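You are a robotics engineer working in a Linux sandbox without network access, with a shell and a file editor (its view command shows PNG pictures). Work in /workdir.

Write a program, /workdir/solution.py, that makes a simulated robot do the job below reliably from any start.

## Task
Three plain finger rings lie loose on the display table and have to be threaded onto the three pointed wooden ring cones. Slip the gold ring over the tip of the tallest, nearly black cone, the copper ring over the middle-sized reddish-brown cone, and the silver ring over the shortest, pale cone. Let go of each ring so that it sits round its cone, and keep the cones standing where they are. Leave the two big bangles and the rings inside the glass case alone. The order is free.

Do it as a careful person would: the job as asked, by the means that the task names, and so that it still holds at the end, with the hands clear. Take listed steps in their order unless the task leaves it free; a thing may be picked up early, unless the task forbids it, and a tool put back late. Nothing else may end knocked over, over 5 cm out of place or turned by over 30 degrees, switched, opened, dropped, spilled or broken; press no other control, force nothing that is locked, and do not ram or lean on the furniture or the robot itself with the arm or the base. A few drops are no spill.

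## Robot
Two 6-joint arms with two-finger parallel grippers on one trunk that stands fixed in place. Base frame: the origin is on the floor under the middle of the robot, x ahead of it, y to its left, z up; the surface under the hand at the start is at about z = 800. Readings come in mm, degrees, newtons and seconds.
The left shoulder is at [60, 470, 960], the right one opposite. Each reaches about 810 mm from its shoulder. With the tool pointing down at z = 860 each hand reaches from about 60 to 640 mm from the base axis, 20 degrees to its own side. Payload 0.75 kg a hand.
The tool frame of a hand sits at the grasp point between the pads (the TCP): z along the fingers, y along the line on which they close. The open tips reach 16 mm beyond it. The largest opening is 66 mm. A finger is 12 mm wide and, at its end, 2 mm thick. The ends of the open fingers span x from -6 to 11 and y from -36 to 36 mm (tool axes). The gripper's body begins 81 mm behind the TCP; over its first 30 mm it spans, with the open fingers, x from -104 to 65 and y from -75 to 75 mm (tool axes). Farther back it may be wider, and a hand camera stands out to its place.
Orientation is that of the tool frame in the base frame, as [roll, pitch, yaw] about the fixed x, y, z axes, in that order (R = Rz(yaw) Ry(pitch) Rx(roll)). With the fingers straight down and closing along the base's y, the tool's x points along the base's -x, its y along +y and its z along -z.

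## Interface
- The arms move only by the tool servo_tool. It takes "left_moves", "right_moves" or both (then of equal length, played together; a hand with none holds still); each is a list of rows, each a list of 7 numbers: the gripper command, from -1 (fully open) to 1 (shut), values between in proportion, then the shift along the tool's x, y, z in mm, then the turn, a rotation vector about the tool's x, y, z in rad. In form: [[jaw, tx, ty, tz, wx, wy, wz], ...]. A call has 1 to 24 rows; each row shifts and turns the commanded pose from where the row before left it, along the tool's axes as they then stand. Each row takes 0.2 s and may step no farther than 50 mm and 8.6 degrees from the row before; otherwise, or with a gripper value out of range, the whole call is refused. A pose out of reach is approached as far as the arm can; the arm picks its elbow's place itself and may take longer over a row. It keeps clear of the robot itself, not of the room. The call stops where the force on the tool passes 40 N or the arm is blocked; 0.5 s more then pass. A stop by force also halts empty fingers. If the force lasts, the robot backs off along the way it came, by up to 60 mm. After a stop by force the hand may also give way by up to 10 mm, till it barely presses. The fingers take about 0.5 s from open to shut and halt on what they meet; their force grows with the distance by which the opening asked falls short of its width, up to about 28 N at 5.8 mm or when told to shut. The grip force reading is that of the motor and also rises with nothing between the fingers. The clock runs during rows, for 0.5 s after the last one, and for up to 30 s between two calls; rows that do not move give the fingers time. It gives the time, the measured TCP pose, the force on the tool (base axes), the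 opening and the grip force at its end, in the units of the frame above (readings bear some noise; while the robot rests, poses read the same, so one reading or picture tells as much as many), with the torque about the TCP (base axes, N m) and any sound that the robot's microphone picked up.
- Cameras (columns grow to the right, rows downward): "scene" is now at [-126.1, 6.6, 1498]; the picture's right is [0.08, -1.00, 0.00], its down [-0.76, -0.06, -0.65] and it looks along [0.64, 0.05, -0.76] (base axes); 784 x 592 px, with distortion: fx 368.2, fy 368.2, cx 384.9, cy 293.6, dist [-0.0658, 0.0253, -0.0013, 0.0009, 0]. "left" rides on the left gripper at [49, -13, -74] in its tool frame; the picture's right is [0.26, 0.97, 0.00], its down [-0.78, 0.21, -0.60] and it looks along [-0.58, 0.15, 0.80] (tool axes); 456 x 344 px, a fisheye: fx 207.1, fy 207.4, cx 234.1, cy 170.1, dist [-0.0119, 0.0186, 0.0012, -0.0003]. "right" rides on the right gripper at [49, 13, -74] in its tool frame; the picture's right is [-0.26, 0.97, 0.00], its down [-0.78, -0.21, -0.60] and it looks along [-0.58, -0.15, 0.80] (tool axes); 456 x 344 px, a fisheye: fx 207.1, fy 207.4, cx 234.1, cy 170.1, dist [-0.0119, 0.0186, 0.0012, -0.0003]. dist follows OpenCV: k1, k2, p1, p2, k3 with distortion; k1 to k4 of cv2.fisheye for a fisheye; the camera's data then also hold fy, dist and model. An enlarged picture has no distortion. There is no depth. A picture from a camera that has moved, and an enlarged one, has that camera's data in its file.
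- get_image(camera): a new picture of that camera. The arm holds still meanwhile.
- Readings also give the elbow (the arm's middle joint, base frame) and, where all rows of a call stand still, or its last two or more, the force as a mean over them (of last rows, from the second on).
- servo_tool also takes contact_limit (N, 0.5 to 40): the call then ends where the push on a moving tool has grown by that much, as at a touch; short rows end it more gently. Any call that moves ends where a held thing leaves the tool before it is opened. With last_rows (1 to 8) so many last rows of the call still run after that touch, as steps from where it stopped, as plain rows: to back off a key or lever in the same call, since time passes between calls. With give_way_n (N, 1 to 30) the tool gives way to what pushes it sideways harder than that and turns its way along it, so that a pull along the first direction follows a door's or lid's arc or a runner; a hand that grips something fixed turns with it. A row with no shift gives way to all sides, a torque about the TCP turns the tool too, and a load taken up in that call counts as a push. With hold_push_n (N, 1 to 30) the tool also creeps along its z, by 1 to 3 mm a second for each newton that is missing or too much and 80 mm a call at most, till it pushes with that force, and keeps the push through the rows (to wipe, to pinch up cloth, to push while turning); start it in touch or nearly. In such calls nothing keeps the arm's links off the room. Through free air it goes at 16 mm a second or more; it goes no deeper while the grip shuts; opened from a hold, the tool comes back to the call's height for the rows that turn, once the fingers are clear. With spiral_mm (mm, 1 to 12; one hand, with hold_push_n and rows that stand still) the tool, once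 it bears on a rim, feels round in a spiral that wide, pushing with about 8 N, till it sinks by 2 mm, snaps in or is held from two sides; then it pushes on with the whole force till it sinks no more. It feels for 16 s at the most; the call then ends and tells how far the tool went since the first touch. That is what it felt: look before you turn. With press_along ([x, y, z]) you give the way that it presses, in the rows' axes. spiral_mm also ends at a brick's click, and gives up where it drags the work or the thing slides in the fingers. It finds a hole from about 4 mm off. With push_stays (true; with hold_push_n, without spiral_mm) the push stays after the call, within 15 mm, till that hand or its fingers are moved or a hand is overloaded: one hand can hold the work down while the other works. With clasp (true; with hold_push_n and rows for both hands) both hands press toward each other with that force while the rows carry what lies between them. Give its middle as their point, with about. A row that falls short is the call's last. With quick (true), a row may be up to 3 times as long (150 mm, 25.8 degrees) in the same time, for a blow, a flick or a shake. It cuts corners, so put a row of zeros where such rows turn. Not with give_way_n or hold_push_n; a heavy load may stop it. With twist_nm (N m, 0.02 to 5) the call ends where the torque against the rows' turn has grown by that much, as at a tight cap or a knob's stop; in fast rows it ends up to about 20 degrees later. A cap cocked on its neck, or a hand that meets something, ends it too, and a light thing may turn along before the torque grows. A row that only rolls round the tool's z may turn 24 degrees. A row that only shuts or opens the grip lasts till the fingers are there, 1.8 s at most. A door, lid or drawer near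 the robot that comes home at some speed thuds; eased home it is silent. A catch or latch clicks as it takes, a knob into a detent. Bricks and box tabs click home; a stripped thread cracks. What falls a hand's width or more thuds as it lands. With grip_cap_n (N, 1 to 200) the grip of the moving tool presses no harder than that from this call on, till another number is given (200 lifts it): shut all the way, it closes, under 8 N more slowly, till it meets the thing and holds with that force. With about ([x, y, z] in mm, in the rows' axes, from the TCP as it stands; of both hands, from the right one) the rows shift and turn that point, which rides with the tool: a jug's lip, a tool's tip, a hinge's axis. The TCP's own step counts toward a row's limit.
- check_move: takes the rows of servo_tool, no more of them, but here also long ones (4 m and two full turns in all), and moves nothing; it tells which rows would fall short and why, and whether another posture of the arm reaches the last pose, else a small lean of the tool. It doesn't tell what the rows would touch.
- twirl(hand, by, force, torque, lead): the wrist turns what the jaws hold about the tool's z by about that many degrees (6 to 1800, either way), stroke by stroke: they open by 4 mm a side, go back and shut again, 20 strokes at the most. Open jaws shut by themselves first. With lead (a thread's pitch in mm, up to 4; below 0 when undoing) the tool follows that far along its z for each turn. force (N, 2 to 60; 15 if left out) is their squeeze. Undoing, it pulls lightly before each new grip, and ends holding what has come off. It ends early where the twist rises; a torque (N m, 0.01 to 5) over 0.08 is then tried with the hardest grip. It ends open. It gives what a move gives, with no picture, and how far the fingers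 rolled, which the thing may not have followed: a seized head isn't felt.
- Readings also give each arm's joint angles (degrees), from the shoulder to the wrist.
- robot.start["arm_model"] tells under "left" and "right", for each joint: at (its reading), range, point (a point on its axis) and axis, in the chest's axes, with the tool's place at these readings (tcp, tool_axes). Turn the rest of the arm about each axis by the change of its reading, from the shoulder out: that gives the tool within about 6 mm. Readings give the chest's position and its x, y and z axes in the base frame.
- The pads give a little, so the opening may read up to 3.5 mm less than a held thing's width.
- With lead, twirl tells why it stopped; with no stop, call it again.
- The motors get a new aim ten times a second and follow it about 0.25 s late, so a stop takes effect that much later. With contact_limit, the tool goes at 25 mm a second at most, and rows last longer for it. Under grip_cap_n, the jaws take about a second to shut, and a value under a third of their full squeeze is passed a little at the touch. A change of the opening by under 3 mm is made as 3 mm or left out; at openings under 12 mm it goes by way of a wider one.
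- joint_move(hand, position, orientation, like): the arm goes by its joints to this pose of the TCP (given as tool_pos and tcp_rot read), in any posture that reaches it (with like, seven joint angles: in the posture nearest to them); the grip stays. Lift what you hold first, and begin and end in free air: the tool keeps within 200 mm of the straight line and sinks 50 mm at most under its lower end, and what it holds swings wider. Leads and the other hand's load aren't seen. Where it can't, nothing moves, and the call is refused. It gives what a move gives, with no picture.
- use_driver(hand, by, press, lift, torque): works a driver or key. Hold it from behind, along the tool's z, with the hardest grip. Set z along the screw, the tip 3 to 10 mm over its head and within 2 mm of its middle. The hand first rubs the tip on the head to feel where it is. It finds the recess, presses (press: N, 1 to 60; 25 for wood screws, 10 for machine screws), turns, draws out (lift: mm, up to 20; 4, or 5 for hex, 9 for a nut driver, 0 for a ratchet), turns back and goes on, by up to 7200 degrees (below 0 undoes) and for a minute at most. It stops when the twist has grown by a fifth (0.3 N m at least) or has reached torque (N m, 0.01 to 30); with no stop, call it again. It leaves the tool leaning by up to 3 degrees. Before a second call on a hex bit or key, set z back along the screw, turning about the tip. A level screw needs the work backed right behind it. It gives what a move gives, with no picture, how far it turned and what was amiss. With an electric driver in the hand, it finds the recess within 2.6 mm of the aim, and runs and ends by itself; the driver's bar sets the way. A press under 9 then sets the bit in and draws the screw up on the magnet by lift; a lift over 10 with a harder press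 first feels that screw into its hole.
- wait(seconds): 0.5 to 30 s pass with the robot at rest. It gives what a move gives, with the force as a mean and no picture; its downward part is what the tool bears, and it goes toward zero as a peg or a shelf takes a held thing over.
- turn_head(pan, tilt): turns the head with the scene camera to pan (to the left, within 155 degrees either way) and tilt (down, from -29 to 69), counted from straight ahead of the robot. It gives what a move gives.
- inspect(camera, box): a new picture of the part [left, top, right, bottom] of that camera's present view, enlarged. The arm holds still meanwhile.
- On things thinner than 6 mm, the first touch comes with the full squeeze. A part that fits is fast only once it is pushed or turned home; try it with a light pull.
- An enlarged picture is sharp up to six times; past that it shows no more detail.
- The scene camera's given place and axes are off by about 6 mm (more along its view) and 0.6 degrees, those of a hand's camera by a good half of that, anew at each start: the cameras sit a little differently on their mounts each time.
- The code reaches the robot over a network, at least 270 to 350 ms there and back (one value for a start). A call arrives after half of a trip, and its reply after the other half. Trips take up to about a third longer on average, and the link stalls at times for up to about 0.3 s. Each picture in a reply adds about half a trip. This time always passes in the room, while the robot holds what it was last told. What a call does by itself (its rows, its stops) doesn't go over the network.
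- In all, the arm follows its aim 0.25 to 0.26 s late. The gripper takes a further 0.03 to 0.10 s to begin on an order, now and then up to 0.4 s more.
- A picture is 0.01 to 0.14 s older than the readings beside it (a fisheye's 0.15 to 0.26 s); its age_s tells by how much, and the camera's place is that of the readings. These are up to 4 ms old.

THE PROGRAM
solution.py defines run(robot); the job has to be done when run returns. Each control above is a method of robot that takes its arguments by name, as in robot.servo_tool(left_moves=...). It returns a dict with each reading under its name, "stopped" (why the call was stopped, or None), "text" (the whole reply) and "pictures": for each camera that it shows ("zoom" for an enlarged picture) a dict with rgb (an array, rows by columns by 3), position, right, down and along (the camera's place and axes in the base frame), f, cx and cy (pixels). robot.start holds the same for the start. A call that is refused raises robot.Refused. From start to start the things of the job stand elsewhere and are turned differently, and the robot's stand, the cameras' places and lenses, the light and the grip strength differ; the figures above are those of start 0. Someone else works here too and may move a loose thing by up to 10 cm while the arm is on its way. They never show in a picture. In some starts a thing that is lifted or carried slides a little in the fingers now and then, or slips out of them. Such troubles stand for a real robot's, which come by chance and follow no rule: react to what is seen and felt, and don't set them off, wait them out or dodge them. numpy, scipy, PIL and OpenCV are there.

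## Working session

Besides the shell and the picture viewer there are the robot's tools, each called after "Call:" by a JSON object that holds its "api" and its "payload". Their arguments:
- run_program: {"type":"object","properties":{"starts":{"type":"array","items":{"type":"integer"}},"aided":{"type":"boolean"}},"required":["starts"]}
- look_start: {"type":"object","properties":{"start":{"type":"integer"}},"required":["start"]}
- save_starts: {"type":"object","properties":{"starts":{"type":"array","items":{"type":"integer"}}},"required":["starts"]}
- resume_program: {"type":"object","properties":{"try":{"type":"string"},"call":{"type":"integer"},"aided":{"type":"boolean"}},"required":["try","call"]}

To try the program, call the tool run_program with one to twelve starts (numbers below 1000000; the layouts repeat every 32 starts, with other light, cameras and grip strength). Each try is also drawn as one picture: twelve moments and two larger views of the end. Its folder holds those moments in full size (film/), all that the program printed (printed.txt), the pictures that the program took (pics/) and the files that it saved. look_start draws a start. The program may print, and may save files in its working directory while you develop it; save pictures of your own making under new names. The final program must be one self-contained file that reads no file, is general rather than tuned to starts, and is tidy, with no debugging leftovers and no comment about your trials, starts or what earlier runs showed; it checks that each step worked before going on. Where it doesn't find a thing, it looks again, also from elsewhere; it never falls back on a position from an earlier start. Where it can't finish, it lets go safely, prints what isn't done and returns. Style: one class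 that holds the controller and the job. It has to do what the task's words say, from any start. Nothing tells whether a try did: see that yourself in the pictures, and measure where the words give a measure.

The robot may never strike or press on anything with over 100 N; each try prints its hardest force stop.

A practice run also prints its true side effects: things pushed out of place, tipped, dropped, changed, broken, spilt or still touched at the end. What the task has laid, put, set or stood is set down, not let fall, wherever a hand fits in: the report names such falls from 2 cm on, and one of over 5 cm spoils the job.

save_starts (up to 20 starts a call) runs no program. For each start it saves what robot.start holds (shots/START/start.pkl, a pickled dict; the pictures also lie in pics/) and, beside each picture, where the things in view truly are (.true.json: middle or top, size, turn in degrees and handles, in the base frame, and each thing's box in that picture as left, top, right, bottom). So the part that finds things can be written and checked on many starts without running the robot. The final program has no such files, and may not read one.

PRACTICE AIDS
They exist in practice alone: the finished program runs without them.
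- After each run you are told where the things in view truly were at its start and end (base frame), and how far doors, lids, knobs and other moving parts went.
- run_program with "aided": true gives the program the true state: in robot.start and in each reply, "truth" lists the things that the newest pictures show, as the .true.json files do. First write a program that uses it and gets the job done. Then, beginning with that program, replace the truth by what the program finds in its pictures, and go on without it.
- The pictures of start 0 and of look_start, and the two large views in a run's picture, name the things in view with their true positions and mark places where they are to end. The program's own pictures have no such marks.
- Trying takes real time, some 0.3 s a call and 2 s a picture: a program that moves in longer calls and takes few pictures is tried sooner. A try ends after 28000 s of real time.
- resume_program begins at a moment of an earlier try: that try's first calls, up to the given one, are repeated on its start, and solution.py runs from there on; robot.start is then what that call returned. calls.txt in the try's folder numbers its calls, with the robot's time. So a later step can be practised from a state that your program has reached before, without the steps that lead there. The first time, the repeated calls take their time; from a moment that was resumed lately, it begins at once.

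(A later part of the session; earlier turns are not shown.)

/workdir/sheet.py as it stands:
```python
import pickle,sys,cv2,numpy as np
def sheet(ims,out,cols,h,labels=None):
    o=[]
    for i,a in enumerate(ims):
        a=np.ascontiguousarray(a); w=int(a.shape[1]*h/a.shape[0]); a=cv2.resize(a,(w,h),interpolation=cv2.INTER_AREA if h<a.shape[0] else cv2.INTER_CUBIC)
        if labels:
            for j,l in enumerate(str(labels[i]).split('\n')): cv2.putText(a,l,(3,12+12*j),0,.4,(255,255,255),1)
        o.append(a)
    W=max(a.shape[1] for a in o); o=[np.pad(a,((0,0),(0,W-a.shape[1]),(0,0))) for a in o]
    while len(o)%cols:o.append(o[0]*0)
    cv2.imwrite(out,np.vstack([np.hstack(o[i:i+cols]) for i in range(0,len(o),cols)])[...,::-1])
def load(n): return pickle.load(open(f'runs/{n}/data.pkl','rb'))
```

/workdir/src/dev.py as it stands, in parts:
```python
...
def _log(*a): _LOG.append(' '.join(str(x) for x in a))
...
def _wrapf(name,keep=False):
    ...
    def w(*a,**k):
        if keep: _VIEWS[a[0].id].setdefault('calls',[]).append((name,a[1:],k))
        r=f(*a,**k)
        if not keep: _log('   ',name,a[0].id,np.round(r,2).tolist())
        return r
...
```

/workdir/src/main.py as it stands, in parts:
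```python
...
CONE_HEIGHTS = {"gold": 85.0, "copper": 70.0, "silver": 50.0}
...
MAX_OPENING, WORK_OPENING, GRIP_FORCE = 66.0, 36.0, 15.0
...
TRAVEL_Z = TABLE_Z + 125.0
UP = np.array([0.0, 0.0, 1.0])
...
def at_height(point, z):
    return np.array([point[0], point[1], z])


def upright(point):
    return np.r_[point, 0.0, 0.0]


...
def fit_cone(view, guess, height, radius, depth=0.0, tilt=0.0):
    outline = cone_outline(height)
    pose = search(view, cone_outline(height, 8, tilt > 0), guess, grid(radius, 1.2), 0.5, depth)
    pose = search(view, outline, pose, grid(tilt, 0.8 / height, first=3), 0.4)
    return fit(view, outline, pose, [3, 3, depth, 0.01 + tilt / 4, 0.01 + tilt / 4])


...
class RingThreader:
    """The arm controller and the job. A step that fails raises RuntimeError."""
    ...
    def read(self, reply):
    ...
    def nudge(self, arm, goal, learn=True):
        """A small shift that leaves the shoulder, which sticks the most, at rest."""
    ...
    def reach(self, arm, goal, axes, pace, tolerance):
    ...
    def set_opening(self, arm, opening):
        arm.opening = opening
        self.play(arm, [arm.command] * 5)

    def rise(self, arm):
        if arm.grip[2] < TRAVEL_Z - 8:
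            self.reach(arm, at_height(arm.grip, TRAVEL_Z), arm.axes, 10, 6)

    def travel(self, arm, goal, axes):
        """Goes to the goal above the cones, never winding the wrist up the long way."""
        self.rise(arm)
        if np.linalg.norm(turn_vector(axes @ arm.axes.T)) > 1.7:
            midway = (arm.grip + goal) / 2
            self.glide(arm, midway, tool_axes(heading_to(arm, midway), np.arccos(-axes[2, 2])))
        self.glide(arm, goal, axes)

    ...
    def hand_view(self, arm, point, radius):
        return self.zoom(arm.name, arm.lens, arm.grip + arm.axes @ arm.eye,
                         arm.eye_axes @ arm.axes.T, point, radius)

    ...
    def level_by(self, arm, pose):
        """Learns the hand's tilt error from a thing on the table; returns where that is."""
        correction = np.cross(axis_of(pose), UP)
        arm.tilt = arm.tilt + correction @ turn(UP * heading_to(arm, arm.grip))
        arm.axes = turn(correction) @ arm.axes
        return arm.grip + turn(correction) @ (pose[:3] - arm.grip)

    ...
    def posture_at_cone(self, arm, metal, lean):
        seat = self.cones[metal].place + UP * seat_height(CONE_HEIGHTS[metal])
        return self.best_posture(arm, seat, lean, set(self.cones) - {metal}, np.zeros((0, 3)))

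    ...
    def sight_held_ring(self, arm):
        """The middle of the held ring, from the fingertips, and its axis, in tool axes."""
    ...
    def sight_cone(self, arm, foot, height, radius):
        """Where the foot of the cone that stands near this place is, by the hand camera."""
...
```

Call:
{"api": "run_program", "payload": {"starts": [0]}}

```text
start 0: the program ran to its end; ended at 212 s after 102 calls; force stops 0; side effects: wide ring is still touched; picture: runs/008_start0/film.png
truly, at the start (base frame, mm): plain ring middle [277.0, 258.0, 802.0], turned 36.0 degrees; ring cone middle [253.0, 373.0, 842.0], turned 170.0 degrees; plain ring middle [374.0, 73.0, 802.0], turned -41.0 degrees; ring cone middle [395.0, 165.0, 835.0], turned 64.0 degrees; plain ring middle [354.0, -44.0, 802.0], turned 49.0 degrees; ring cone middle [448.0, 36.0, 825.0], turned 47.0 degrees; jewellery tray middle [522.0, -160.0, 808.0], turned -90.0 degrees; copper bangle middle [520.0, 270.0, 806.0], turned -90.0 degrees; silver bangle middle [520.0, 370.0, 806.0], turned -90.0 degrees; ring box lid middle [525.0, 490.0, 829.0], turned -96.0 degrees; round palm bag middle [714.0, 31.0, 819.0], turned -90.0 degrees; ring box middle [525.0, 490.0, 816.0], turned -96.0 degrees; ring box lid middle [525.0, 580.0, 829.0], turned -82.0 degrees
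truly, at the end (base frame, mm): plain ring middle [256.0, 372.0, 887.0], turned 38.0 degrees; ring cone middle [253.0, 373.0, 842.0], turned 169.0 degrees; plain ring middle [394.0, 167.0, 887.0], turned -31.0 degrees; ring cone middle [395.0, 165.0, 835.0], turned 64.0 degrees; plain ring middle [354.0, -44.0, 802.0], turned 49.0 degrees; ring cone middle [448.0, 36.0, 825.0], turned 47.0 degrees; copper bangle middle [520.0, 270.0, 806.0], turned -90.0 degrees; silver bangle middle [520.0, 370.0, 806.0], turned -90.0 degrees; sponge middle [520.0, -400.0, 816.0]; earring card middle [520.0, -530.0, 803.0], turned -96.0 degrees; ring box lid middle [525.0, 490.0, 829.0], turned -96.0 degrees; round palm bag middle [714.0, 31.0, 819.0], turned -90.0 degrees; jewellery tray middle [522.0, -160.0, 808.0], turned -90.0 degrees; ring box middle [525.0, 490.0, 816.0], turned -96.0 degrees; card wallet middle [520.0, -660.0, 804.0], turned -83.0 degrees; sandal middle [756.0, 363.0, 855.0], turned -85.0 degrees
The gold ring: it does not show on its cone.
The copper ring: the ring does not come to rest over the tip.
```

```bash
cd /workdir && grep -v "survey" runs/008_start0/log.txt | cut -c1-150
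```

```text
  3.5 glide travel l [ 300.   470.1 1030.1] err [ 0.1 -0.6 -0.7] F [13. -1.  6.] w 66.1
  11.3 glide travel r [ 300.  -469.9 1030.1] err [-2.4 -1.3 -2. ] F [11.  1.  1.] w 66.1
    ring_tint 0 [0.019999999552965164, -0.019999999552965164]
    ring_tint 0 [-0.019999999552965164, -0.03999999910593033]
    ring_tint 0 [-0.0, 0.05000000074505806]
    ring_tint 0 [-0.029999999329447746, -0.03999999910593033]
    ring_tint 0 [0.05999999865889549, 0.07999999821186066]
    ring_tint 1 [-0.0, -0.029999999329447746]
    ring_tint 1 [0.009999999776482582, 0.009999999776482582]
    ring_tint 1 [0.019999999552965164, 0.009999999776482582]
    ring_tint 1 [0.019999999552965164, 0.05000000074505806]
    ring_tint 1 [-0.009999999776482582, 0.009999999776482582]
    ring_tint 2 [-0.41999998688697815, -0.5099999904632568]
    ring_tint 2 [-0.0, -0.029999999329447746]
    ring_tint 2 [0.029999999329447746, 0.07000000029802322]
    ring_tint 2 [0.009999999776482582, 0.029999999329447746]
    ring_tint 2 [0.009999999776482582, 0.029999999329447746]
    ring_tint 3 [-0.1899999976158142, -0.800000011920929]
    ring_tint 3 [-0.41999998688697815, -0.5400000214576721]
    ring_tint 3 [0.03999999910593033, 0.09000000357627869]
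    ring_tint 3 [0.05999999865889549, 0.11999999731779099]
    ring_tint 3 [-0.019999999552965164, -0.019999999552965164]
    ring_tint 4 [-0.1899999976158142, -0.8100000023841858]
    ring_tint 4 [0.019999999552965164, 0.029999999329447746]
    ring_tint 4 [-0.05000000074505806, -0.05999999865889549]
    ring_tint 4 [0.10999999940395355, 0.14000000059604645]
    ring_tint 4 [0.03999999910593033, 0.05999999865889549]
SURVEY Rs [356.6 -43.6] 0.83 Rc [375.8  73.6] 0.82 Rg [277.4 257.8] 0.89 Cc [396.4 165.6] 0.98 Cs [450.6  36.7] 0.93 Cg [252.8 372.4] 0.98
PLAN gold left lean 0 twist 0 clutter 0
  26.0 glide travel l [277.4 257.8 925. ] err [-0.1  1.1 -2.1] F [-9.  9. -1.] w 36.2
   fit 5 calibrate_camera calibrate_camera [-2.7  2.3  2.4] [0. 0.] 1.00
   fit 6 sight_ring fit_ring [268.3 248.  804.2] [0. 0.] 0.90
   ring-grip [ -1.8 -15.2 118.6]
  31.4 glide reach l [268.3 248.  864.2] err [1.6 0.4 0.1] F [ 2. -1.  7.] w 36.2
   fit 7 sight_ring fit_ring [269.8 254.2 803.6] [0. 0.] 0.93
   ring-grip [ 4.   3.7 60.7]
  35.0 glide reach l [269.8 254.2 825.6] err [-0.   0.8  0.2] F [ 0. -3.  7.] w 36.2
   fit 8 sight_ring fit_ring [272.3 257.3 804.4] [1.3 2.8] 0.97
   ring-grip [-0.2  3.4 21.4]
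   level [2.9 1.1 0. ] [272.8 258.4 804.6] rel [  3.    3.4 -21.2]
    ring_tint 8 [-0.20999999344348907, -0.800000011920929]
  38.6 glide reach l [272.8 258.4 812.1] err [ 0.8  0.7 -0.1] F [ 1. -2.  7.] w 36.2
   fit 9 sight_ring fit_ring [274.6 258.4 805.1] [-0.3 -0.2] 0.95
   ring-grip [-1.2  0.2  7. ]
  42.8 glide straddle l [274.6 258.4 801.6] err [ 0.1 -0.8  1.7] F [ 3. -4. 12.] w 36.0
   fit 10 sight_ring fit_ring [274.7 258.4 805.2] [-0.3 -0.4] 0.97
   ring-grip [ 0.5  0.6 -2. ]
  opening 0 20.0 13.3 [277.2 260.2 803.1]
  52.0 glide reach l [277.2 260.2 925. ] err [-0.4 -1.  -0.1] F [ 0. -1. -9.] w 20.0
   fit 11 sight_held_ring fit_ring [276.8 259.5 926.9] [-0.6 -0.3] 0.96
   HELD [0.2 0.2 0.5] [-0.6 -0.3]
  55.8 glide travel l [248.2 372.9 925. ] err [-2.5 -1.4  0.7] F [12. -7.  0.] w 20.0
   fit 12 sight_cone fit_cone [249.  366.7 798.8] [0.2 0.7] 0.98
   level [3.6 1.3 0. ] [249.4 368.3 798.7] rel [   3.7   -3.2 -127. ]
  59.8 glide reach l [249.5 368.1 900.2] err [ 1.6 -0.2  0.4] F [ 1. -1.  9.] w 20.0
  61.7 nudge reach l [249.5 368.1 900.2] err [0.3 0.5 0.3] F [ 4. -3.  0.] w 20.0
   fit 13 sight_held_ring fit_ring [249.7 368.8 902.5] [-0.3 -0.1] 0.93
   HELD [0.2 0.2 0.5] [-0.3 -0.1]
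   fit 14 sight_cone fit_cone [249.9 369.  799.1] [ 0.2 -0.2] 0.77
   level [3.5 1.1 0. ] [250.2 368.7 799.1] rel [   0.4    0.1 -101.5]
  66.7 glide thread l [250.3 368.4 881.6] err [ 2.7 -0.6  4.2] F [-1. -1. 18.] w 20.0
  71.2 glide thread l [250.3 368.4 860.9] err [ 1.9 -0.3  0.8] F [-1.  2. 16.] w 14.2
   fit 15 sight_cone fit_cone [250.5 369.9 799.7] [-0.5 -0.3] 0.82
   level [3.  1.4 0. ] [250.  369.5 799.7] rel [ -2.3   1.4 -62. ]
  opening 36.0 36.0 0.1 [250.2 368.4 858. ]
  77.8 glide reach l [250.2 368.4 925. ] err [-1.  -0.  -1.4] F [  2.  -3. -10.] w 36.0
  81.5 glide travel l [ 300.   470.1 1030.1] err [-0.9  1.2 -2. ] F [-9. -2. -8.] w 36.0
   fit 16 ring_is_on fit_cone [253.1 372.1 800. ] [-0.4 -0. ] 0.87
    worn_ring_score 16 0.19
PRINT The gold ring: it does not show on its cone.
    ring_tint 17 [0.019999999552965164, -0.019999999552965164]
    ring_tint 17 [-0.029999999329447746, -0.029999999329447746]
    ring_tint 17 [0.0, 0.03999999910593033]
    ring_tint 17 [0.05999999865889549, 0.07000000029802322]
    ring_tint 17 [-0.029999999329447746, -0.029999999329447746]
    ring_tint 18 [-0.0, -0.029999999329447746]
    ring_tint 18 [0.009999999776482582, 0.019999999552965164]
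    ring_tint 18 [0.019999999552965164, 0.03999999910593033]
    ring_tint 18 [0.019999999552965164, 0.05000000074505806]
    ring_tint 18 [-0.0, 0.009999999776482582]
    ring_tint 19 [-0.4000000059604645, -0.5400000214576721]
    ring_tint 19 [-0.0, -0.029999999329447746]
    ring_tint 19 [0.03999999910593033, 0.07000000029802322]
    ring_tint 19 [0.009999999776482582, 0.029999999329447746]
    ring_tint 19 [0.019999999552965164, 0.03999999910593033]
    ring_tint 20 [-0.4099999964237213, -0.5199999809265137]
    ring_tint 20 [0.05000000074505806, 0.10000000149011612]
    ring_tint 20 [0.05999999865889549, 0.10000000149011612]
    ring_tint 20 [-0.029999999329447746, -0.05999999865889549]
    ring_tint 20 [0.029999999329447746, 0.15000000596046448]
    ring_tint 21 [-0.1899999976158142, -0.4099999964237213]
    ring_tint 21 [0.029999999329447746, 0.029999999329447746]
    ring_tint 21 [0.05999999865889549, 0.11999999731779099]
    ring_tint 21 [0.07000000029802322, 0.2199999988079071]
    ring_tint 21 [-0.05999999865889549, -0.07999999821186066]
  91.9 glide travel l [330. 400. 970.] err [-1.1 -0.9 -2.5] F [0. 2. 7.] w 36.0
    ring_tint 22 [-0.09000000357627869, -0.4300000071525574]
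    ring_tint 22 [-0.03999999910593033, 0.03999999910593033]
  96.7 glide travel l [330. 220. 970.] err [-0.4 -0.  -0.9] F [-11.   9.  -5.] w 36.0
    ring_tint 23 [-0.009999999776482582, 0.0]
    ring_tint 23 [-0.029999999329447746, -0.03999999910593033]
    ring_tint 23 [-0.05999999865889549, -0.15000000596046448]
  101.5 glide travel l [330.  50. 970.] err [-2.2 -1.1 -1.7] F [-11.  16.  -6.] w 36.0
    ring_tint 24 [-0.27000001072883606, -0.2199999988079071]
    ring_tint 24 [0.17000000178813934, 0.12999999523162842]
    ring_tint 24 [-0.009999999776482582, 0.0]
    ring_tint 24 [0.009999999776482582, 0.019999999552965164]
    ring_tint 24 [-0.009999999776482582, -0.019999999552965164]
  106.2 glide travel l [440. 130. 970.] err [-3.1 -1.6 -0.1] F [-11.  10.  -2.] w 36.0
    ring_tint 25 [-0.3199999928474426, -0.38999998569488525]
    ring_tint 25 [0.07999999821186066, 0.14000000059604645]
    ring_tint 25 [-0.09000000357627869, -0.11999999731779099]
    ring_tint 25 [-0.009999999776482582, -0.019999999552965164]
    ring_tint 25 [-0.029999999329447746, 0.11999999731779099]
  111.2 glide travel l [470. 330. 970.] err [ 2.1 -1.3 -5.4] F [16. -5.  0.] w 36.0
    ring_tint 26 [0.14000000059604645, 0.33000001311302185]
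    ring_tint 26 [0.009999999776482582, 0.019999999552965164]
    ring_tint 26 [0.0, -0.0]
  116.4 glide travel l [ 300.   470.1 1030.1] err [-1.5  1.4  3.6] F [13. -1.  4.] w 36.0
  119.5 glide travel r [ 330. -400.  970.] err [ 0.2  2.5 -0.8] F [ 2. -0.  6.] w 66.1
    ring_tint 27 [0.009999999776482582, -0.12999999523162842]
    ring_tint 27 [0.019999999552965164, -0.11999999731779099]
  124.0 glide travel r [ 330. -220.  970.] err [-1.9  0.8  2.2] F [ -8. -10.  -5.] w 66.1
    ring_tint 28 [0.05999999865889549, 0.05999999865889549]
  128.7 glide travel r [330. -50. 970.] err [-1.7  1.6 -1. ] F [ -9. -17.  -6.] w 66.1
    ring_tint 29 [-0.009999999776482582, 0.03999999910593033]
    ring_tint 29 [-0.28999999165534973, -0.3199999928474426]
    ring_tint 29 [0.009999999776482582, 0.029999999329447746]
    ring_tint 29 [-0.03999999910593033, -0.07000000029802322]
  133.4 glide travel r [ 440. -130.  970.] err [-3.1  2.2 -0.6] F [-15. -12.  -5.] w 66.1
    ring_tint 30 [0.009999999776482582, 0.009999999776482582]
    ring_tint 30 [0.05999999865889549, 0.05999999865889549]
    ring_tint 30 [0.009999999776482582, 0.029999999329447746]
    ring_tint 30 [0.05000000074505806, 0.05999999865889549]
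    ring_tint 30 [0.05999999865889549, 0.07000000029802322]
  138.3 glide travel r [ 470. -330.  970.] err [ 2.   1.  -3.5] F [15.  6.  1.] w 66.1
    ring_tint 31 [-0.029999999329447746, -0.019999999552965164]
    ring_tint 31 [0.3499999940395355, 0.28999999165534973]
    ring_tint 31 [0.05999999865889549, 0.05999999865889549]
    ring_tint 31 [0.23000000417232513, 0.33000001311302185]
    ring_tint 31 [0.1899999976158142, 0.23000000417232513]
  143.4 glide travel r [ 300.  -469.9 1030.1] err [-2.5 -3.7  1.4] F [12.  1.  3.] w 66.1
SURVEY Rs [356.6 -43.6] 0.81 Rc [375.8  73.6] 0.80 Cc [396.3 165.6] 0.98 Cs [441.8  43.5] 0.93 Cg [253.3 372.2] 0.98
PLAN copper left lean 0 twist 0 clutter 1
  150.9 glide travel l [371.2  74.1 925. ] err [ 1.1  0.3 -3.6] F [-14.  18.  -4.] w 36.0
   fit 32 sight_ring fit_ring [369.4  71.8 804.6] [ 0. -0.] 0.94
   ring-grip [ -1.2  -5.7 116.8]
  155.0 glide reach l [369.4  71.8 864.6] err [-1.4  0.1  0.5] F [ 3. -3.  6.] w 36.0
   fit 33 sight_ring fit_ring [370.7  72.9 805. ] [0. 0.] 0.96
   ring-grip [-1.1  2.5 60.1]
  158.5 glide reach l [370.7  72.9 827. ] err [-2.6 -1.1 -0.2] F [ 2. -4.  7.] w 36.0
   fit 34 sight_ring fit_ring [371.5  73.8 804.8] [0.5 0.1] 0.96
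   ring-grip [-0.8  3.9 21.9]
   level [3.4 1.1 0. ] [371.7  73.8 804.9] rel [  3.7   2.  -21.9]
    ring_tint 34 [-0.4300000071525574, -0.49000000953674316]
  162.0 glide reach l [371.7  73.8 812.4] err [-0.6 -0.1 -1.1] F [ 3. -5.  5.] w 36.0
   fit 35 sight_ring fit_ring [372.1  73.8 805.4] [0.3 0.1] 1.00
   ring-grip [-0.6  0.8  5.8]
  166.3 glide straddle l [372.1  73.8 801.9] err [-0.3  0.5  1.5] F [ 1. -3.  8.] w 36.0
   fit 36 sight_ring fit_ring [372.2  73.7 805.4] [ 0.1 -0.1] 0.97
   ring-grip [-0.7 -0.2 -1.9]
  opening 0 20.0 14.0 [374.5  75.8 803.2]
  175.3 glide reach l [374.5  75.8 925. ] err [-0.1  1.3 -9.3] F [-0. -0. -9.] w 20.0
  178.0 glide reach l [374.5  75.8 925. ] err [ 0.4 -0.6  1.1] F [ 5. -5. -5.] w 20.0
   fit 37 sight_held_ring fit_ring [375.5  74.8 928.2] [-0.2  0.1] 0.92
   HELD [-0.7  0.2  0.5] [-0.2  0.1]
  181.4 glide travel l [392.2 165.8 925. ] err [-2.3 -1.3  1.1] F [ 16. -14.   0.] w 20.0
   fit 38 sight_cone fit_cone [391.7 163.6 800.1] [0.2 0.2] 0.95
   level [3.7 1.1 0. ] [392.2 164.1 800.1] rel [   2.3   -0.4 -126. ]
  185.8 glide reach l [391.5 164.4 886.6] err [ 0.8 -0.3  1.7] F [ 2. -3.  7.] w 20.0
  187.7 nudge reach l [391.5 164.4 886.6] err [0.8 0.7 0.7] F [ 8. -8.  2.] w 20.0
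  189.5 nudge reach l [391.5 164.4 886.6] err [0.7 0.5 0. ] F [ 8. -7.  3.] w 20.0
   fit 39 sight_held_ring fit_ring [392.9 164.6 888.6] [-0.2  0.5] 0.94
   HELD [-0.7  0.2  0.6] [-0.2  0.5]
   fit 40 sight_cone fit_cone [393.  164.2 799.8] [-2.6  2.4] 0.60
   level [3.8 4.6 0. ] [389.1 167.8 799.9] rel [ -3.2   2.9 -86.8]
  192.8 glide reach l [388.4 168.1 886.4] err [-0.3  0.6 -0.7] F [ 15. -12.  -2.] w 20.0
   fit 41 sight_held_ring fit_ring [388.9 168.4 887.7] [0.3 0.2] 0.96
   HELD [-0.7  0.2  0.6] [0.3 0.2]
   fit 42 sight_cone fit_cone [389.2 168.7 801.5] [ 2.2 -2.1] 0.84
   level [3.7 1.6 0. ] [392.5 165.6 801.7] rel [  4.4  -3.1 -84.1]
  196.2 glide reach l [391.9 165.9 888.2] err [0.7 0.8 0.3] F [-14.  12.  -2.] w 20.0
  198.0 nudge reach l [391.9 165.9 888.2] err [0.  0.9 0.5] F [-7.  6. -4.] w 20.0
  199.9 nudge reach l [391.9 165.9 888.2] err [0.3 0.8 0.4] F [ 6. -5.  2.] w 20.0
   fit 43 sight_held_ring fit_ring [392.8 166.5 890.5] [-0.1  0.3] 0.95
   HELD [-0.7  0.2  0.6] [-0.1  0.3]
   fit 44 sight_cone fit_cone [392.6 164.9 799.3] [-2.4  2.4] 0.62
   level [3.9 4.9 0. ] [388.9 168.5 799.3] rel [ -3.2   1.8 -89.3]
  203.2 glide reach l [388.3 168.9 885.9] err [-0.  -0.6 -0.2] F [ 13. -13.  -2.] w 20.0
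   fit 45 sight_held_ring fit_ring [388.9 168.  887.7] [0.  0.4] 0.94
   HELD [-0.7  0.2  0.6] [0.  0.4]
   fit 46 sight_cone fit_cone [389.2 168.9 801.3] [ 2.3 -2.4] 0.84
   level [3.7 1.6 0. ] [392.6 165.4 801.5] rel [  4.3  -2.8 -84.2]
  206.5 glide reach l [391.9 165.8 888. ] err [ 1.5 -0.5  0.6] F [-9.  9. -1.] w 20.0
  208.4 nudge reach l [391.9 165.8 888. ] err [-1.1  0.8 -0.3] F [ 8. -7.  2.] w 20.0
  210.3 nudge reach l [391.9 165.8 888. ] err [-0.8  0.4 -0.4] F [ 1. -1. -0.] w 20.0
   fit 47 sight_held_ring fit_ring [391.8 165.9 889.6] [ 0.5 -0.3] 0.93
   HELD [-0.7  0.2  0.5] [ 0.5 -0.3]
   fit 48 sight_cone fit_cone [392.2 164.6 800.5] [ 0.1 -0.2] 0.75
   level [3.6 1.4 0. ] [392.4 164.4 800.5] rel [  1.3  -1.8 -87.1]
PRINT The copper ring: the ring does not come to rest over the tip.
cpu 18.877406028
```

View /workdir/runs/008_start0/film.png

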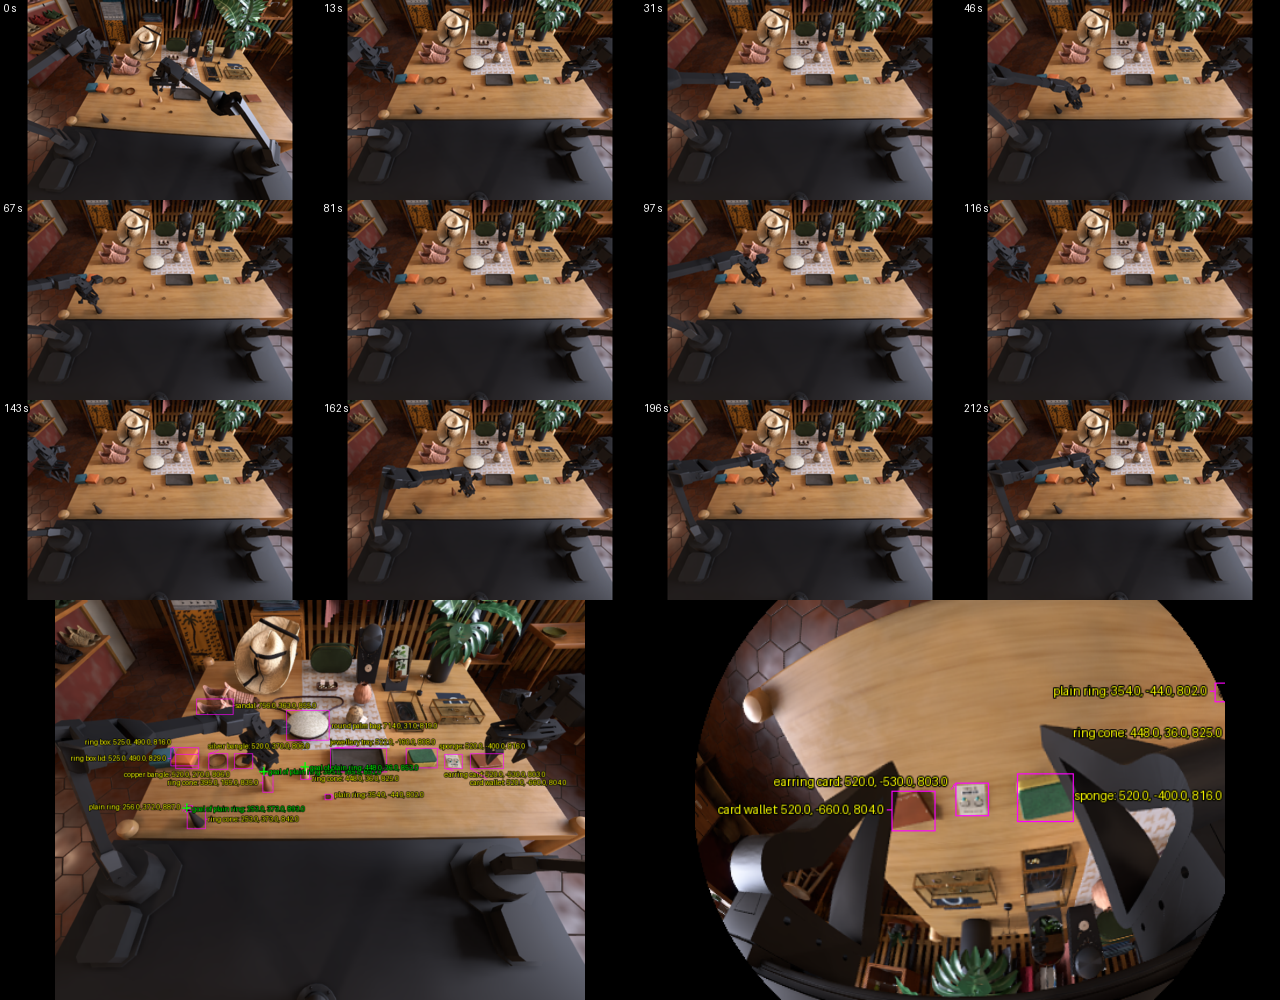

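```bash
cd /workdir && cat > sv.py <<'E'
import sys,cv2,numpy as np
from sheet import *
# usage: sv.py run out cols h ids... (id+ = no overlay)
d=load(sys.argv[1]); ims=[];L=[]
for a in sys.argv[5:]:
    i=int(a.rstrip('+')); v=d['views'][i]; im=cv2.imdecode(v['png'],1).copy(); l=f"{i} {v['by'][0]}"
    if not a.endswith('+'):
        for f in d['fits']:
            if f['view']==i and (f['sup']>.45 or v['by'][0]!='survey'):
                for u in f['uv']: cv2.circle(im,(int(u[0]*16),int(u[1]*16)),16,(0,255,0),-1,cv2.LINE_AA,4)
                l+=' %.2f'%f['sup']
    ims.append(im);L.append(l)
sheet(ims,'v/'+sys.argv[2],int(sys.argv[3]),int(sys.argv[4]),L)
E
python sv.py 008_start0 a.png 3 456 10 11 12 14 15+ 16+ 38 40 42
```

```text
(no output)
```

View /workdir/v/a.png

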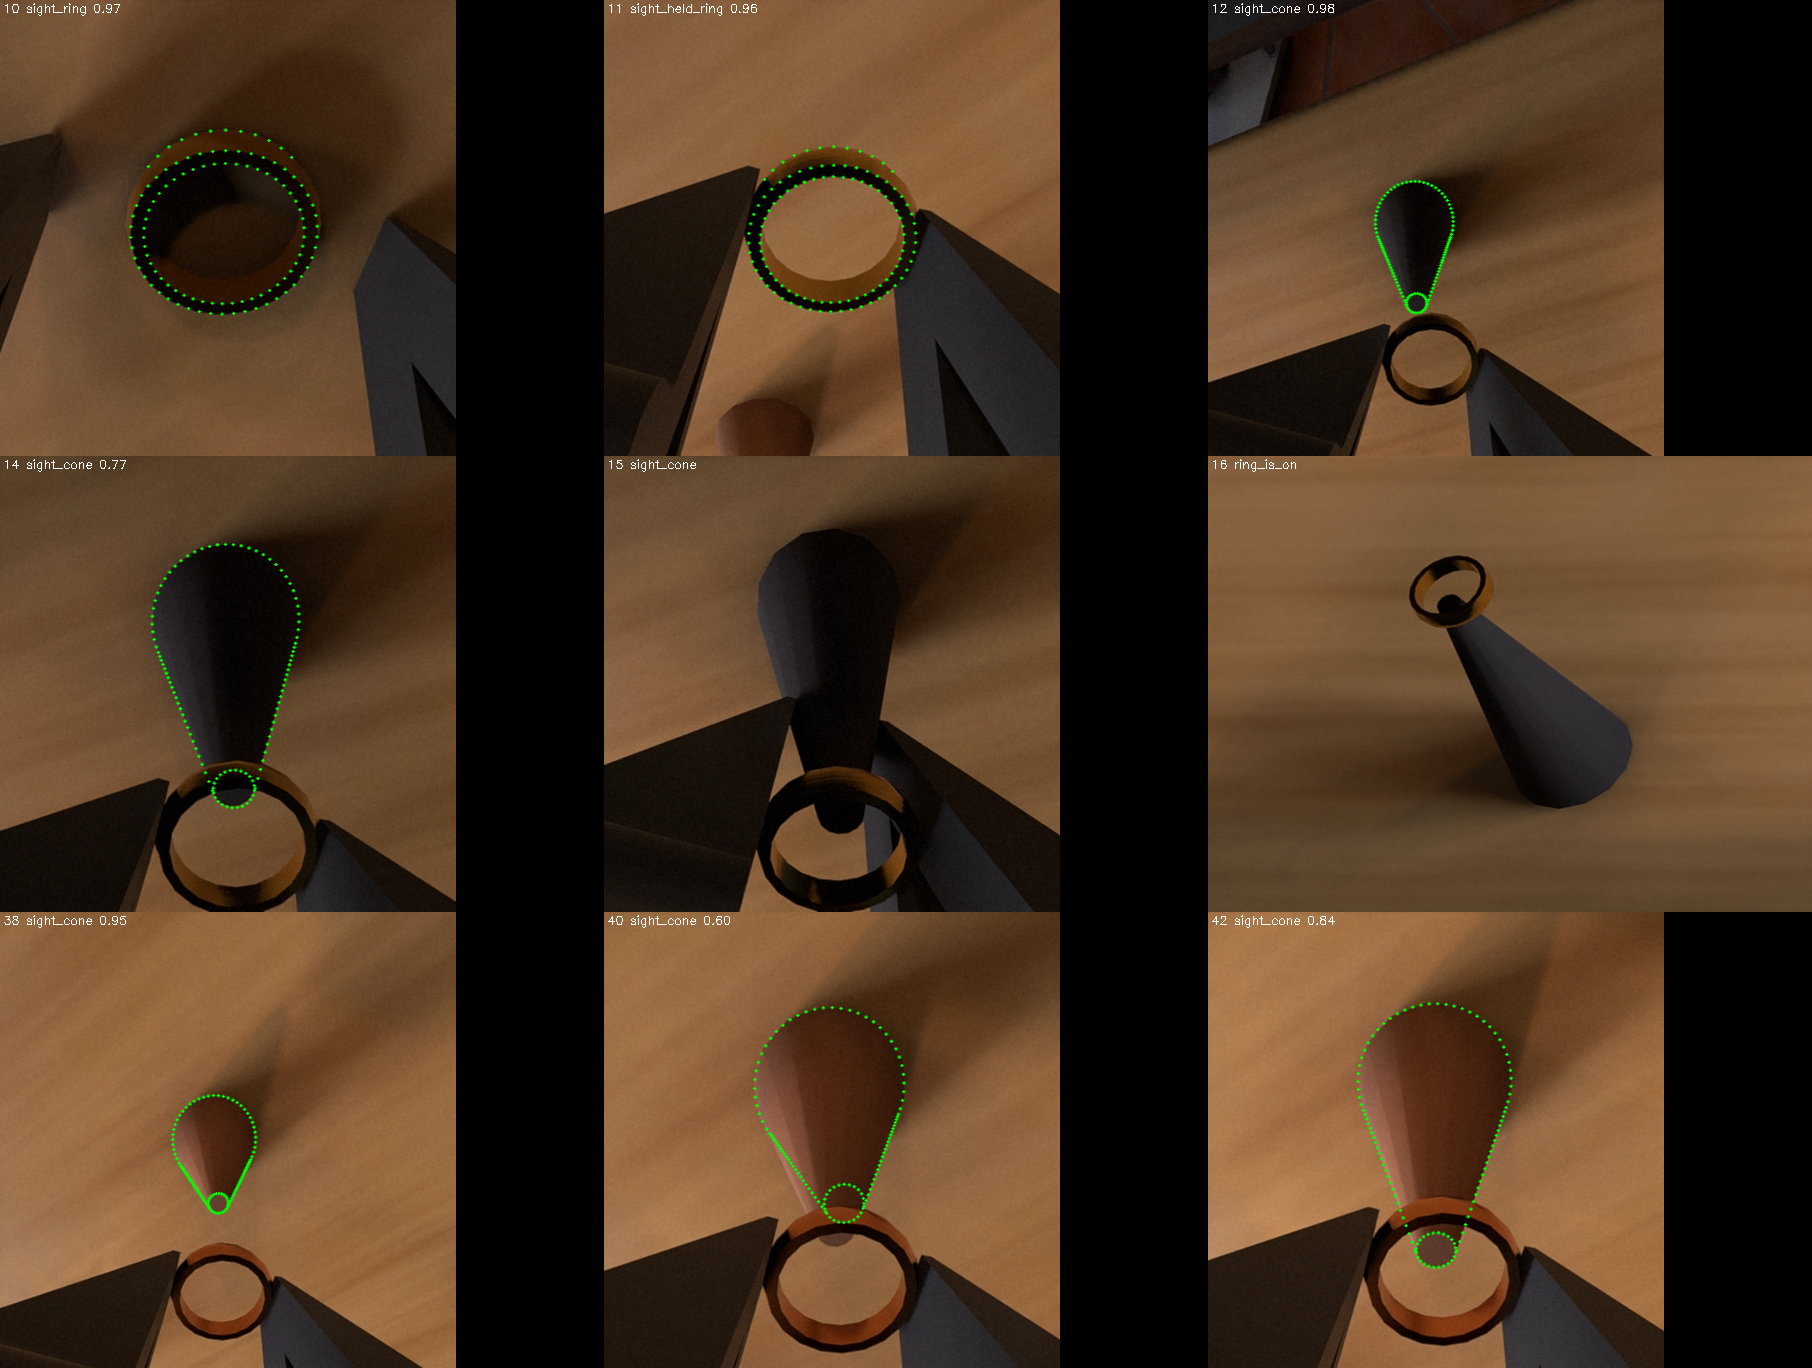

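```bash
cd /workdir && python - <<'E'
s=open('src/dev.py').read()
s=s.replace("if not keep: _log('   ',name,a[0].id,np.round(r,2).tolist())","if not keep and (name!='ring_tint' or _FITS[-1]['sup']>.5): _log('   ',name,a[0].id,np.round(np.array(r,float),2).tolist())")
open('src/dev.py','w').write(s)
E
cat > src/exp1.py <<'E'

def _sc(self, arm, foot, height, radius, tilt=0.0):
    view = self.hand_view(arm, foot + UP * height * 0.6, radius + 32)
    pose, support = fit_cone(view, upright(foot), height, radius, min(radius, 14), tilt)
    return self.level_by(arm, pose)
RingThreader.sight_cone=_sc
def _thread(self, arm, metal, lean):
    height, foot = CONE_HEIGHTS[metal], self.cones[metal].place + arm.offset
    axes = self.posture_at_cone(arm, metal, lean)[1]
    middle, axis = self.sight_held_ring(arm)
    self.travel(arm, at_height(foot, TRAVEL_Z), axes)
    foot = self.sight_cone(arm, foot, height, 35, .25)
    self.reach(arm, foot + UP * (height + 7) - axes @ middle, axes, 6, 1.0)
    for z in (6,4,2,0,-2,-5,-8,-12,-16):
        foot = self.sight_cone(arm, foot, height, 4)
        self.nudge(arm, foot + UP * (height + z) - axes @ middle, z>3)
        m, axis = self.sight_held_ring(arm)
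        if np.linalg.norm(m-middle)>3: break
    foot = self.sight_cone(arm, foot, height, 4)
    self.set_opening(arm, WORK_OPENING)
    self.rise(arm)
RingThreader.thread=_thread
_rio=RingThreader.ring_is_on
RingThreader.ring_is_on=lambda s,m:_rio(s,m) or True
E
cat src/main.py src/exp1.py src/dev.py > solution.py
```

```text
(no output)
```

Call:
{"api": "run_program", "payload": {"starts": [0]}}

```text
start 0: the program ran to its end; ended at 74 s after 41 calls; force stops 0; side effects: wide ring is still touched; picture: runs/009_start0/film.png
truly, at the start (base frame, mm): plain ring middle [277.0, 258.0, 802.0], turned 36.0 degrees; ring cone middle [253.0, 373.0, 842.0], turned 170.0 degrees; plain ring middle [374.0, 73.0, 802.0], turned -41.0 degrees; ring cone middle [395.0, 165.0, 835.0], turned 64.0 degrees; plain ring middle [354.0, -44.0, 802.0], turned 49.0 degrees; ring cone middle [448.0, 36.0, 825.0], turned 47.0 degrees; jewellery tray middle [522.0, -160.0, 808.0], turned -90.0 degrees; copper bangle middle [520.0, 270.0, 806.0], turned -90.0 degrees; silver bangle middle [520.0, 370.0, 806.0], turned -90.0 degrees; ring box lid middle [525.0, 490.0, 829.0], turned -96.0 degrees; round palm bag middle [714.0, 31.0, 819.0], turned -90.0 degrees; ring box middle [525.0, 490.0, 816.0], turned -96.0 degrees; ring box lid middle [525.0, 580.0, 829.0], turned -82.0 degrees
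truly, at the end (base frame, mm): plain ring middle [254.0, 373.0, 888.0], turned 54.0 degrees; ring cone middle [253.0, 373.0, 843.0], turned 169.0 degrees; plain ring middle [374.0, 73.0, 802.0], turned -41.0 degrees; ring cone middle [395.0, 165.0, 835.0], turned 64.0 degrees; plain ring middle [354.0, -44.0, 802.0], turned 49.0 degrees; ring cone middle [448.0, 36.0, 825.0], turned 47.0 degrees; silver bangle middle [520.0, 370.0, 806.0], turned -90.0 degrees; copper bangle middle [520.0, 270.0, 806.0], turned -90.0 degrees; ring box lid middle [525.0, 490.0, 829.0], turned -96.0 degrees; ring box middle [525.0, 490.0, 816.0], turned -96.0 degrees; sponge middle [520.0, -400.0, 816.0]; earring card middle [520.0, -530.0, 803.0], turned -96.0 degrees; ring box lid middle [525.0, 580.0, 829.0], turned -82.0 degrees; card wallet middle [520.0, -660.0, 804.0], turned -83.0 degrees
The gold ring: the ring does not sit properly in the fingers.
```

```bash
cd /workdir && grep -v "survey" runs/009_start0/log.txt | cut -c1-150 | tail -45; python sv.py 009_start0 a.png 4 456 13 17 19+ 20 21+ 22 
```

```text
  28.9 glide reach l [268.2 248.1 864.5] err [ 2.  -0.4  0.7] F [ 1. -2.  7.] w 36.2
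   fit 7 sight_ring fit_ring [269.6 254.4 803.7] [0. 0.] 0.91
   ring-grip [ 5.1  4.3 61.5]
  32.6 glide reach l [269.6 254.4 825.7] err [ 0.2  1.1 -0.4] F [ 1. -2.  7.] w 36.2
   fit 8 sight_ring fit_ring [272.2 257.6 804.3] [1.4 2.7] 0.97
   ring-grip [-0.1  3.1 21. ]
   level [2.9 0.9 0. ] [272.7 258.6 804.5] rel [  2.8   3.2 -20.8]
    ring_tint 8 [-0.21, -0.79]
  36.2 glide reach l [272.7 258.6 812. ] err [ 0.8 -0.2  0.4] F [ 1. -2.  6.] w 36.2
   fit 9 sight_ring fit_ring [274.5 258.2 805.2] [-0.3 -0.2] 0.98
   ring-grip [-0.8  0.6  7.1]
  40.2 glide straddle l [274.5 258.2 801.7] err [ 0.1 -0.3  1.6] F [ 2. -2. 10.] w 36.2
   fit 10 sight_ring fit_ring [274.5 258.6 805.3] [-0.2 -0.1] 0.97
   ring-grip [ 0.5  0.5 -1.9]
  opening 0 20.0 13.2 [278.2 261.  803.2]
  49.4 glide reach l [278.2 261.  925. ] err [-1.4 -0.2 -1.2] F [  0.  -1. -10.] w 20.0
   fit 11 sight_held_ring fit_ring [276.8 261.1 925.9] [-0.5  0. ] 0.96
   HELD [0.2 0.2 0.5] [-0.5  0. ]
  53.1 glide travel l [248.1 373.2 925. ] err [-2.3 -0.8  0.3] F [12. -7. -1.] w 20.0
   fit 12 _sc fit_cone [249.4 366.5 798.9] [-0.   0.8] 0.96
   level [3.5 1.3 0. ] [249.3 368.2 798.8] rel [   3.5   -4.1 -126.5]
  57.3 glide reach l [249.4 368.  891.3] err [ 1.5 -0.5 -0.1] F [1. 1. 7.] w 20.0
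  59.2 nudge reach l [249.4 368.  891.3] err [-1.8  0.4 -0. ] F [-3.  3. -4.] w 20.0
  61.1 nudge reach l [249.4 368.  891.3] err [ 0.4 -0.5  0.1] F [-3.  2. -2.] w 20.0
   fit 13 _sc fit_cone [249.6 369.  799.3] [-0.  -0.2] 0.86
   level [3.3 1.3 0. ] [249.6 368.7 799.3] rel [ -0.3   1.2 -92.1]
  63.5 nudge _thread l [249.7 368.4 890.8] err [-0.1  0.5 -0.2] F [ 7. -4.  4.] w 20.0
   fit 14 sight_held_ring fit_ring [248.1 369.3 892.8] [-23.3   0.8] 0.57
   HELD [0.6 0.1 0.1] [-21.6   0.7]
   fit 15 _sc fit_cone [249.7 368.6 799.6] [-0.1  0. ] 0.89
   level [3.3 1.4 0. ] [249.6 368.7 799.6] rel [ -0.   -0.3 -90.9]
  66.6 nudge _thread l [249.7 368.4 889.1] err [ 1.4 -0.6  1.7] F [ 5. -3.  4.] w 20.0
   fit 16 sight_held_ring fit_ring [249.7 368.2 893. ] [-23.8  -0.4] 0.56
   HELD [0.6 0.1 0.2] [-22.   -0.3]
   fit 17 _sc fit_cone [249.8 368.8 799.8] [-0. -0.] 0.87
   level [3.3 1.4 0. ] [249.7 368.8 799.8] rel [ -1.4   0.9 -91. ]
  69.8 nudge _thread l [249.8 368.5 887.3] err [ 0.3 -0.   1.2] F [ 4. -2.  6.] w 20.0
   fit 18 sight_held_ring fit_ring [248.5 368.9 890.9] [-22.3   2.1] 0.57
   HELD [ 0.7 -0.  -0.1] [-20.8   2. ]
   fit 19 _sc fit_cone [249.3 368.9 800.1] [0. 0.] 0.88
   level [3.3 1.4 0. ] [249.4 369.  800.1] rel [ -0.7   0.4 -88.4]
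  72.9 nudge _thread l [249.5 368.7 885.5] err [ 1.5 -0.2  2.2] F [ 7. -4. 11.] w 20.0
   fit 20 sight_held_ring fit_ring [249.5 368.8 890.3] [-23.8  -0.4] 0.48
PRINT The gold ring: the ring does not sit properly in the fingers.
cpu 4.80459644Traceback (most recent call last):
  File "/workdir/sv.py", line 6, in <module>
    i=int(a.rstrip('+')); v=d['views'][i]; im=cv2.imdecode(v['png'],1).copy(); l=f"{i} {v['by'][0]}"
                            ~~~~~~~~~~^^^
IndexError: list index out of range
```

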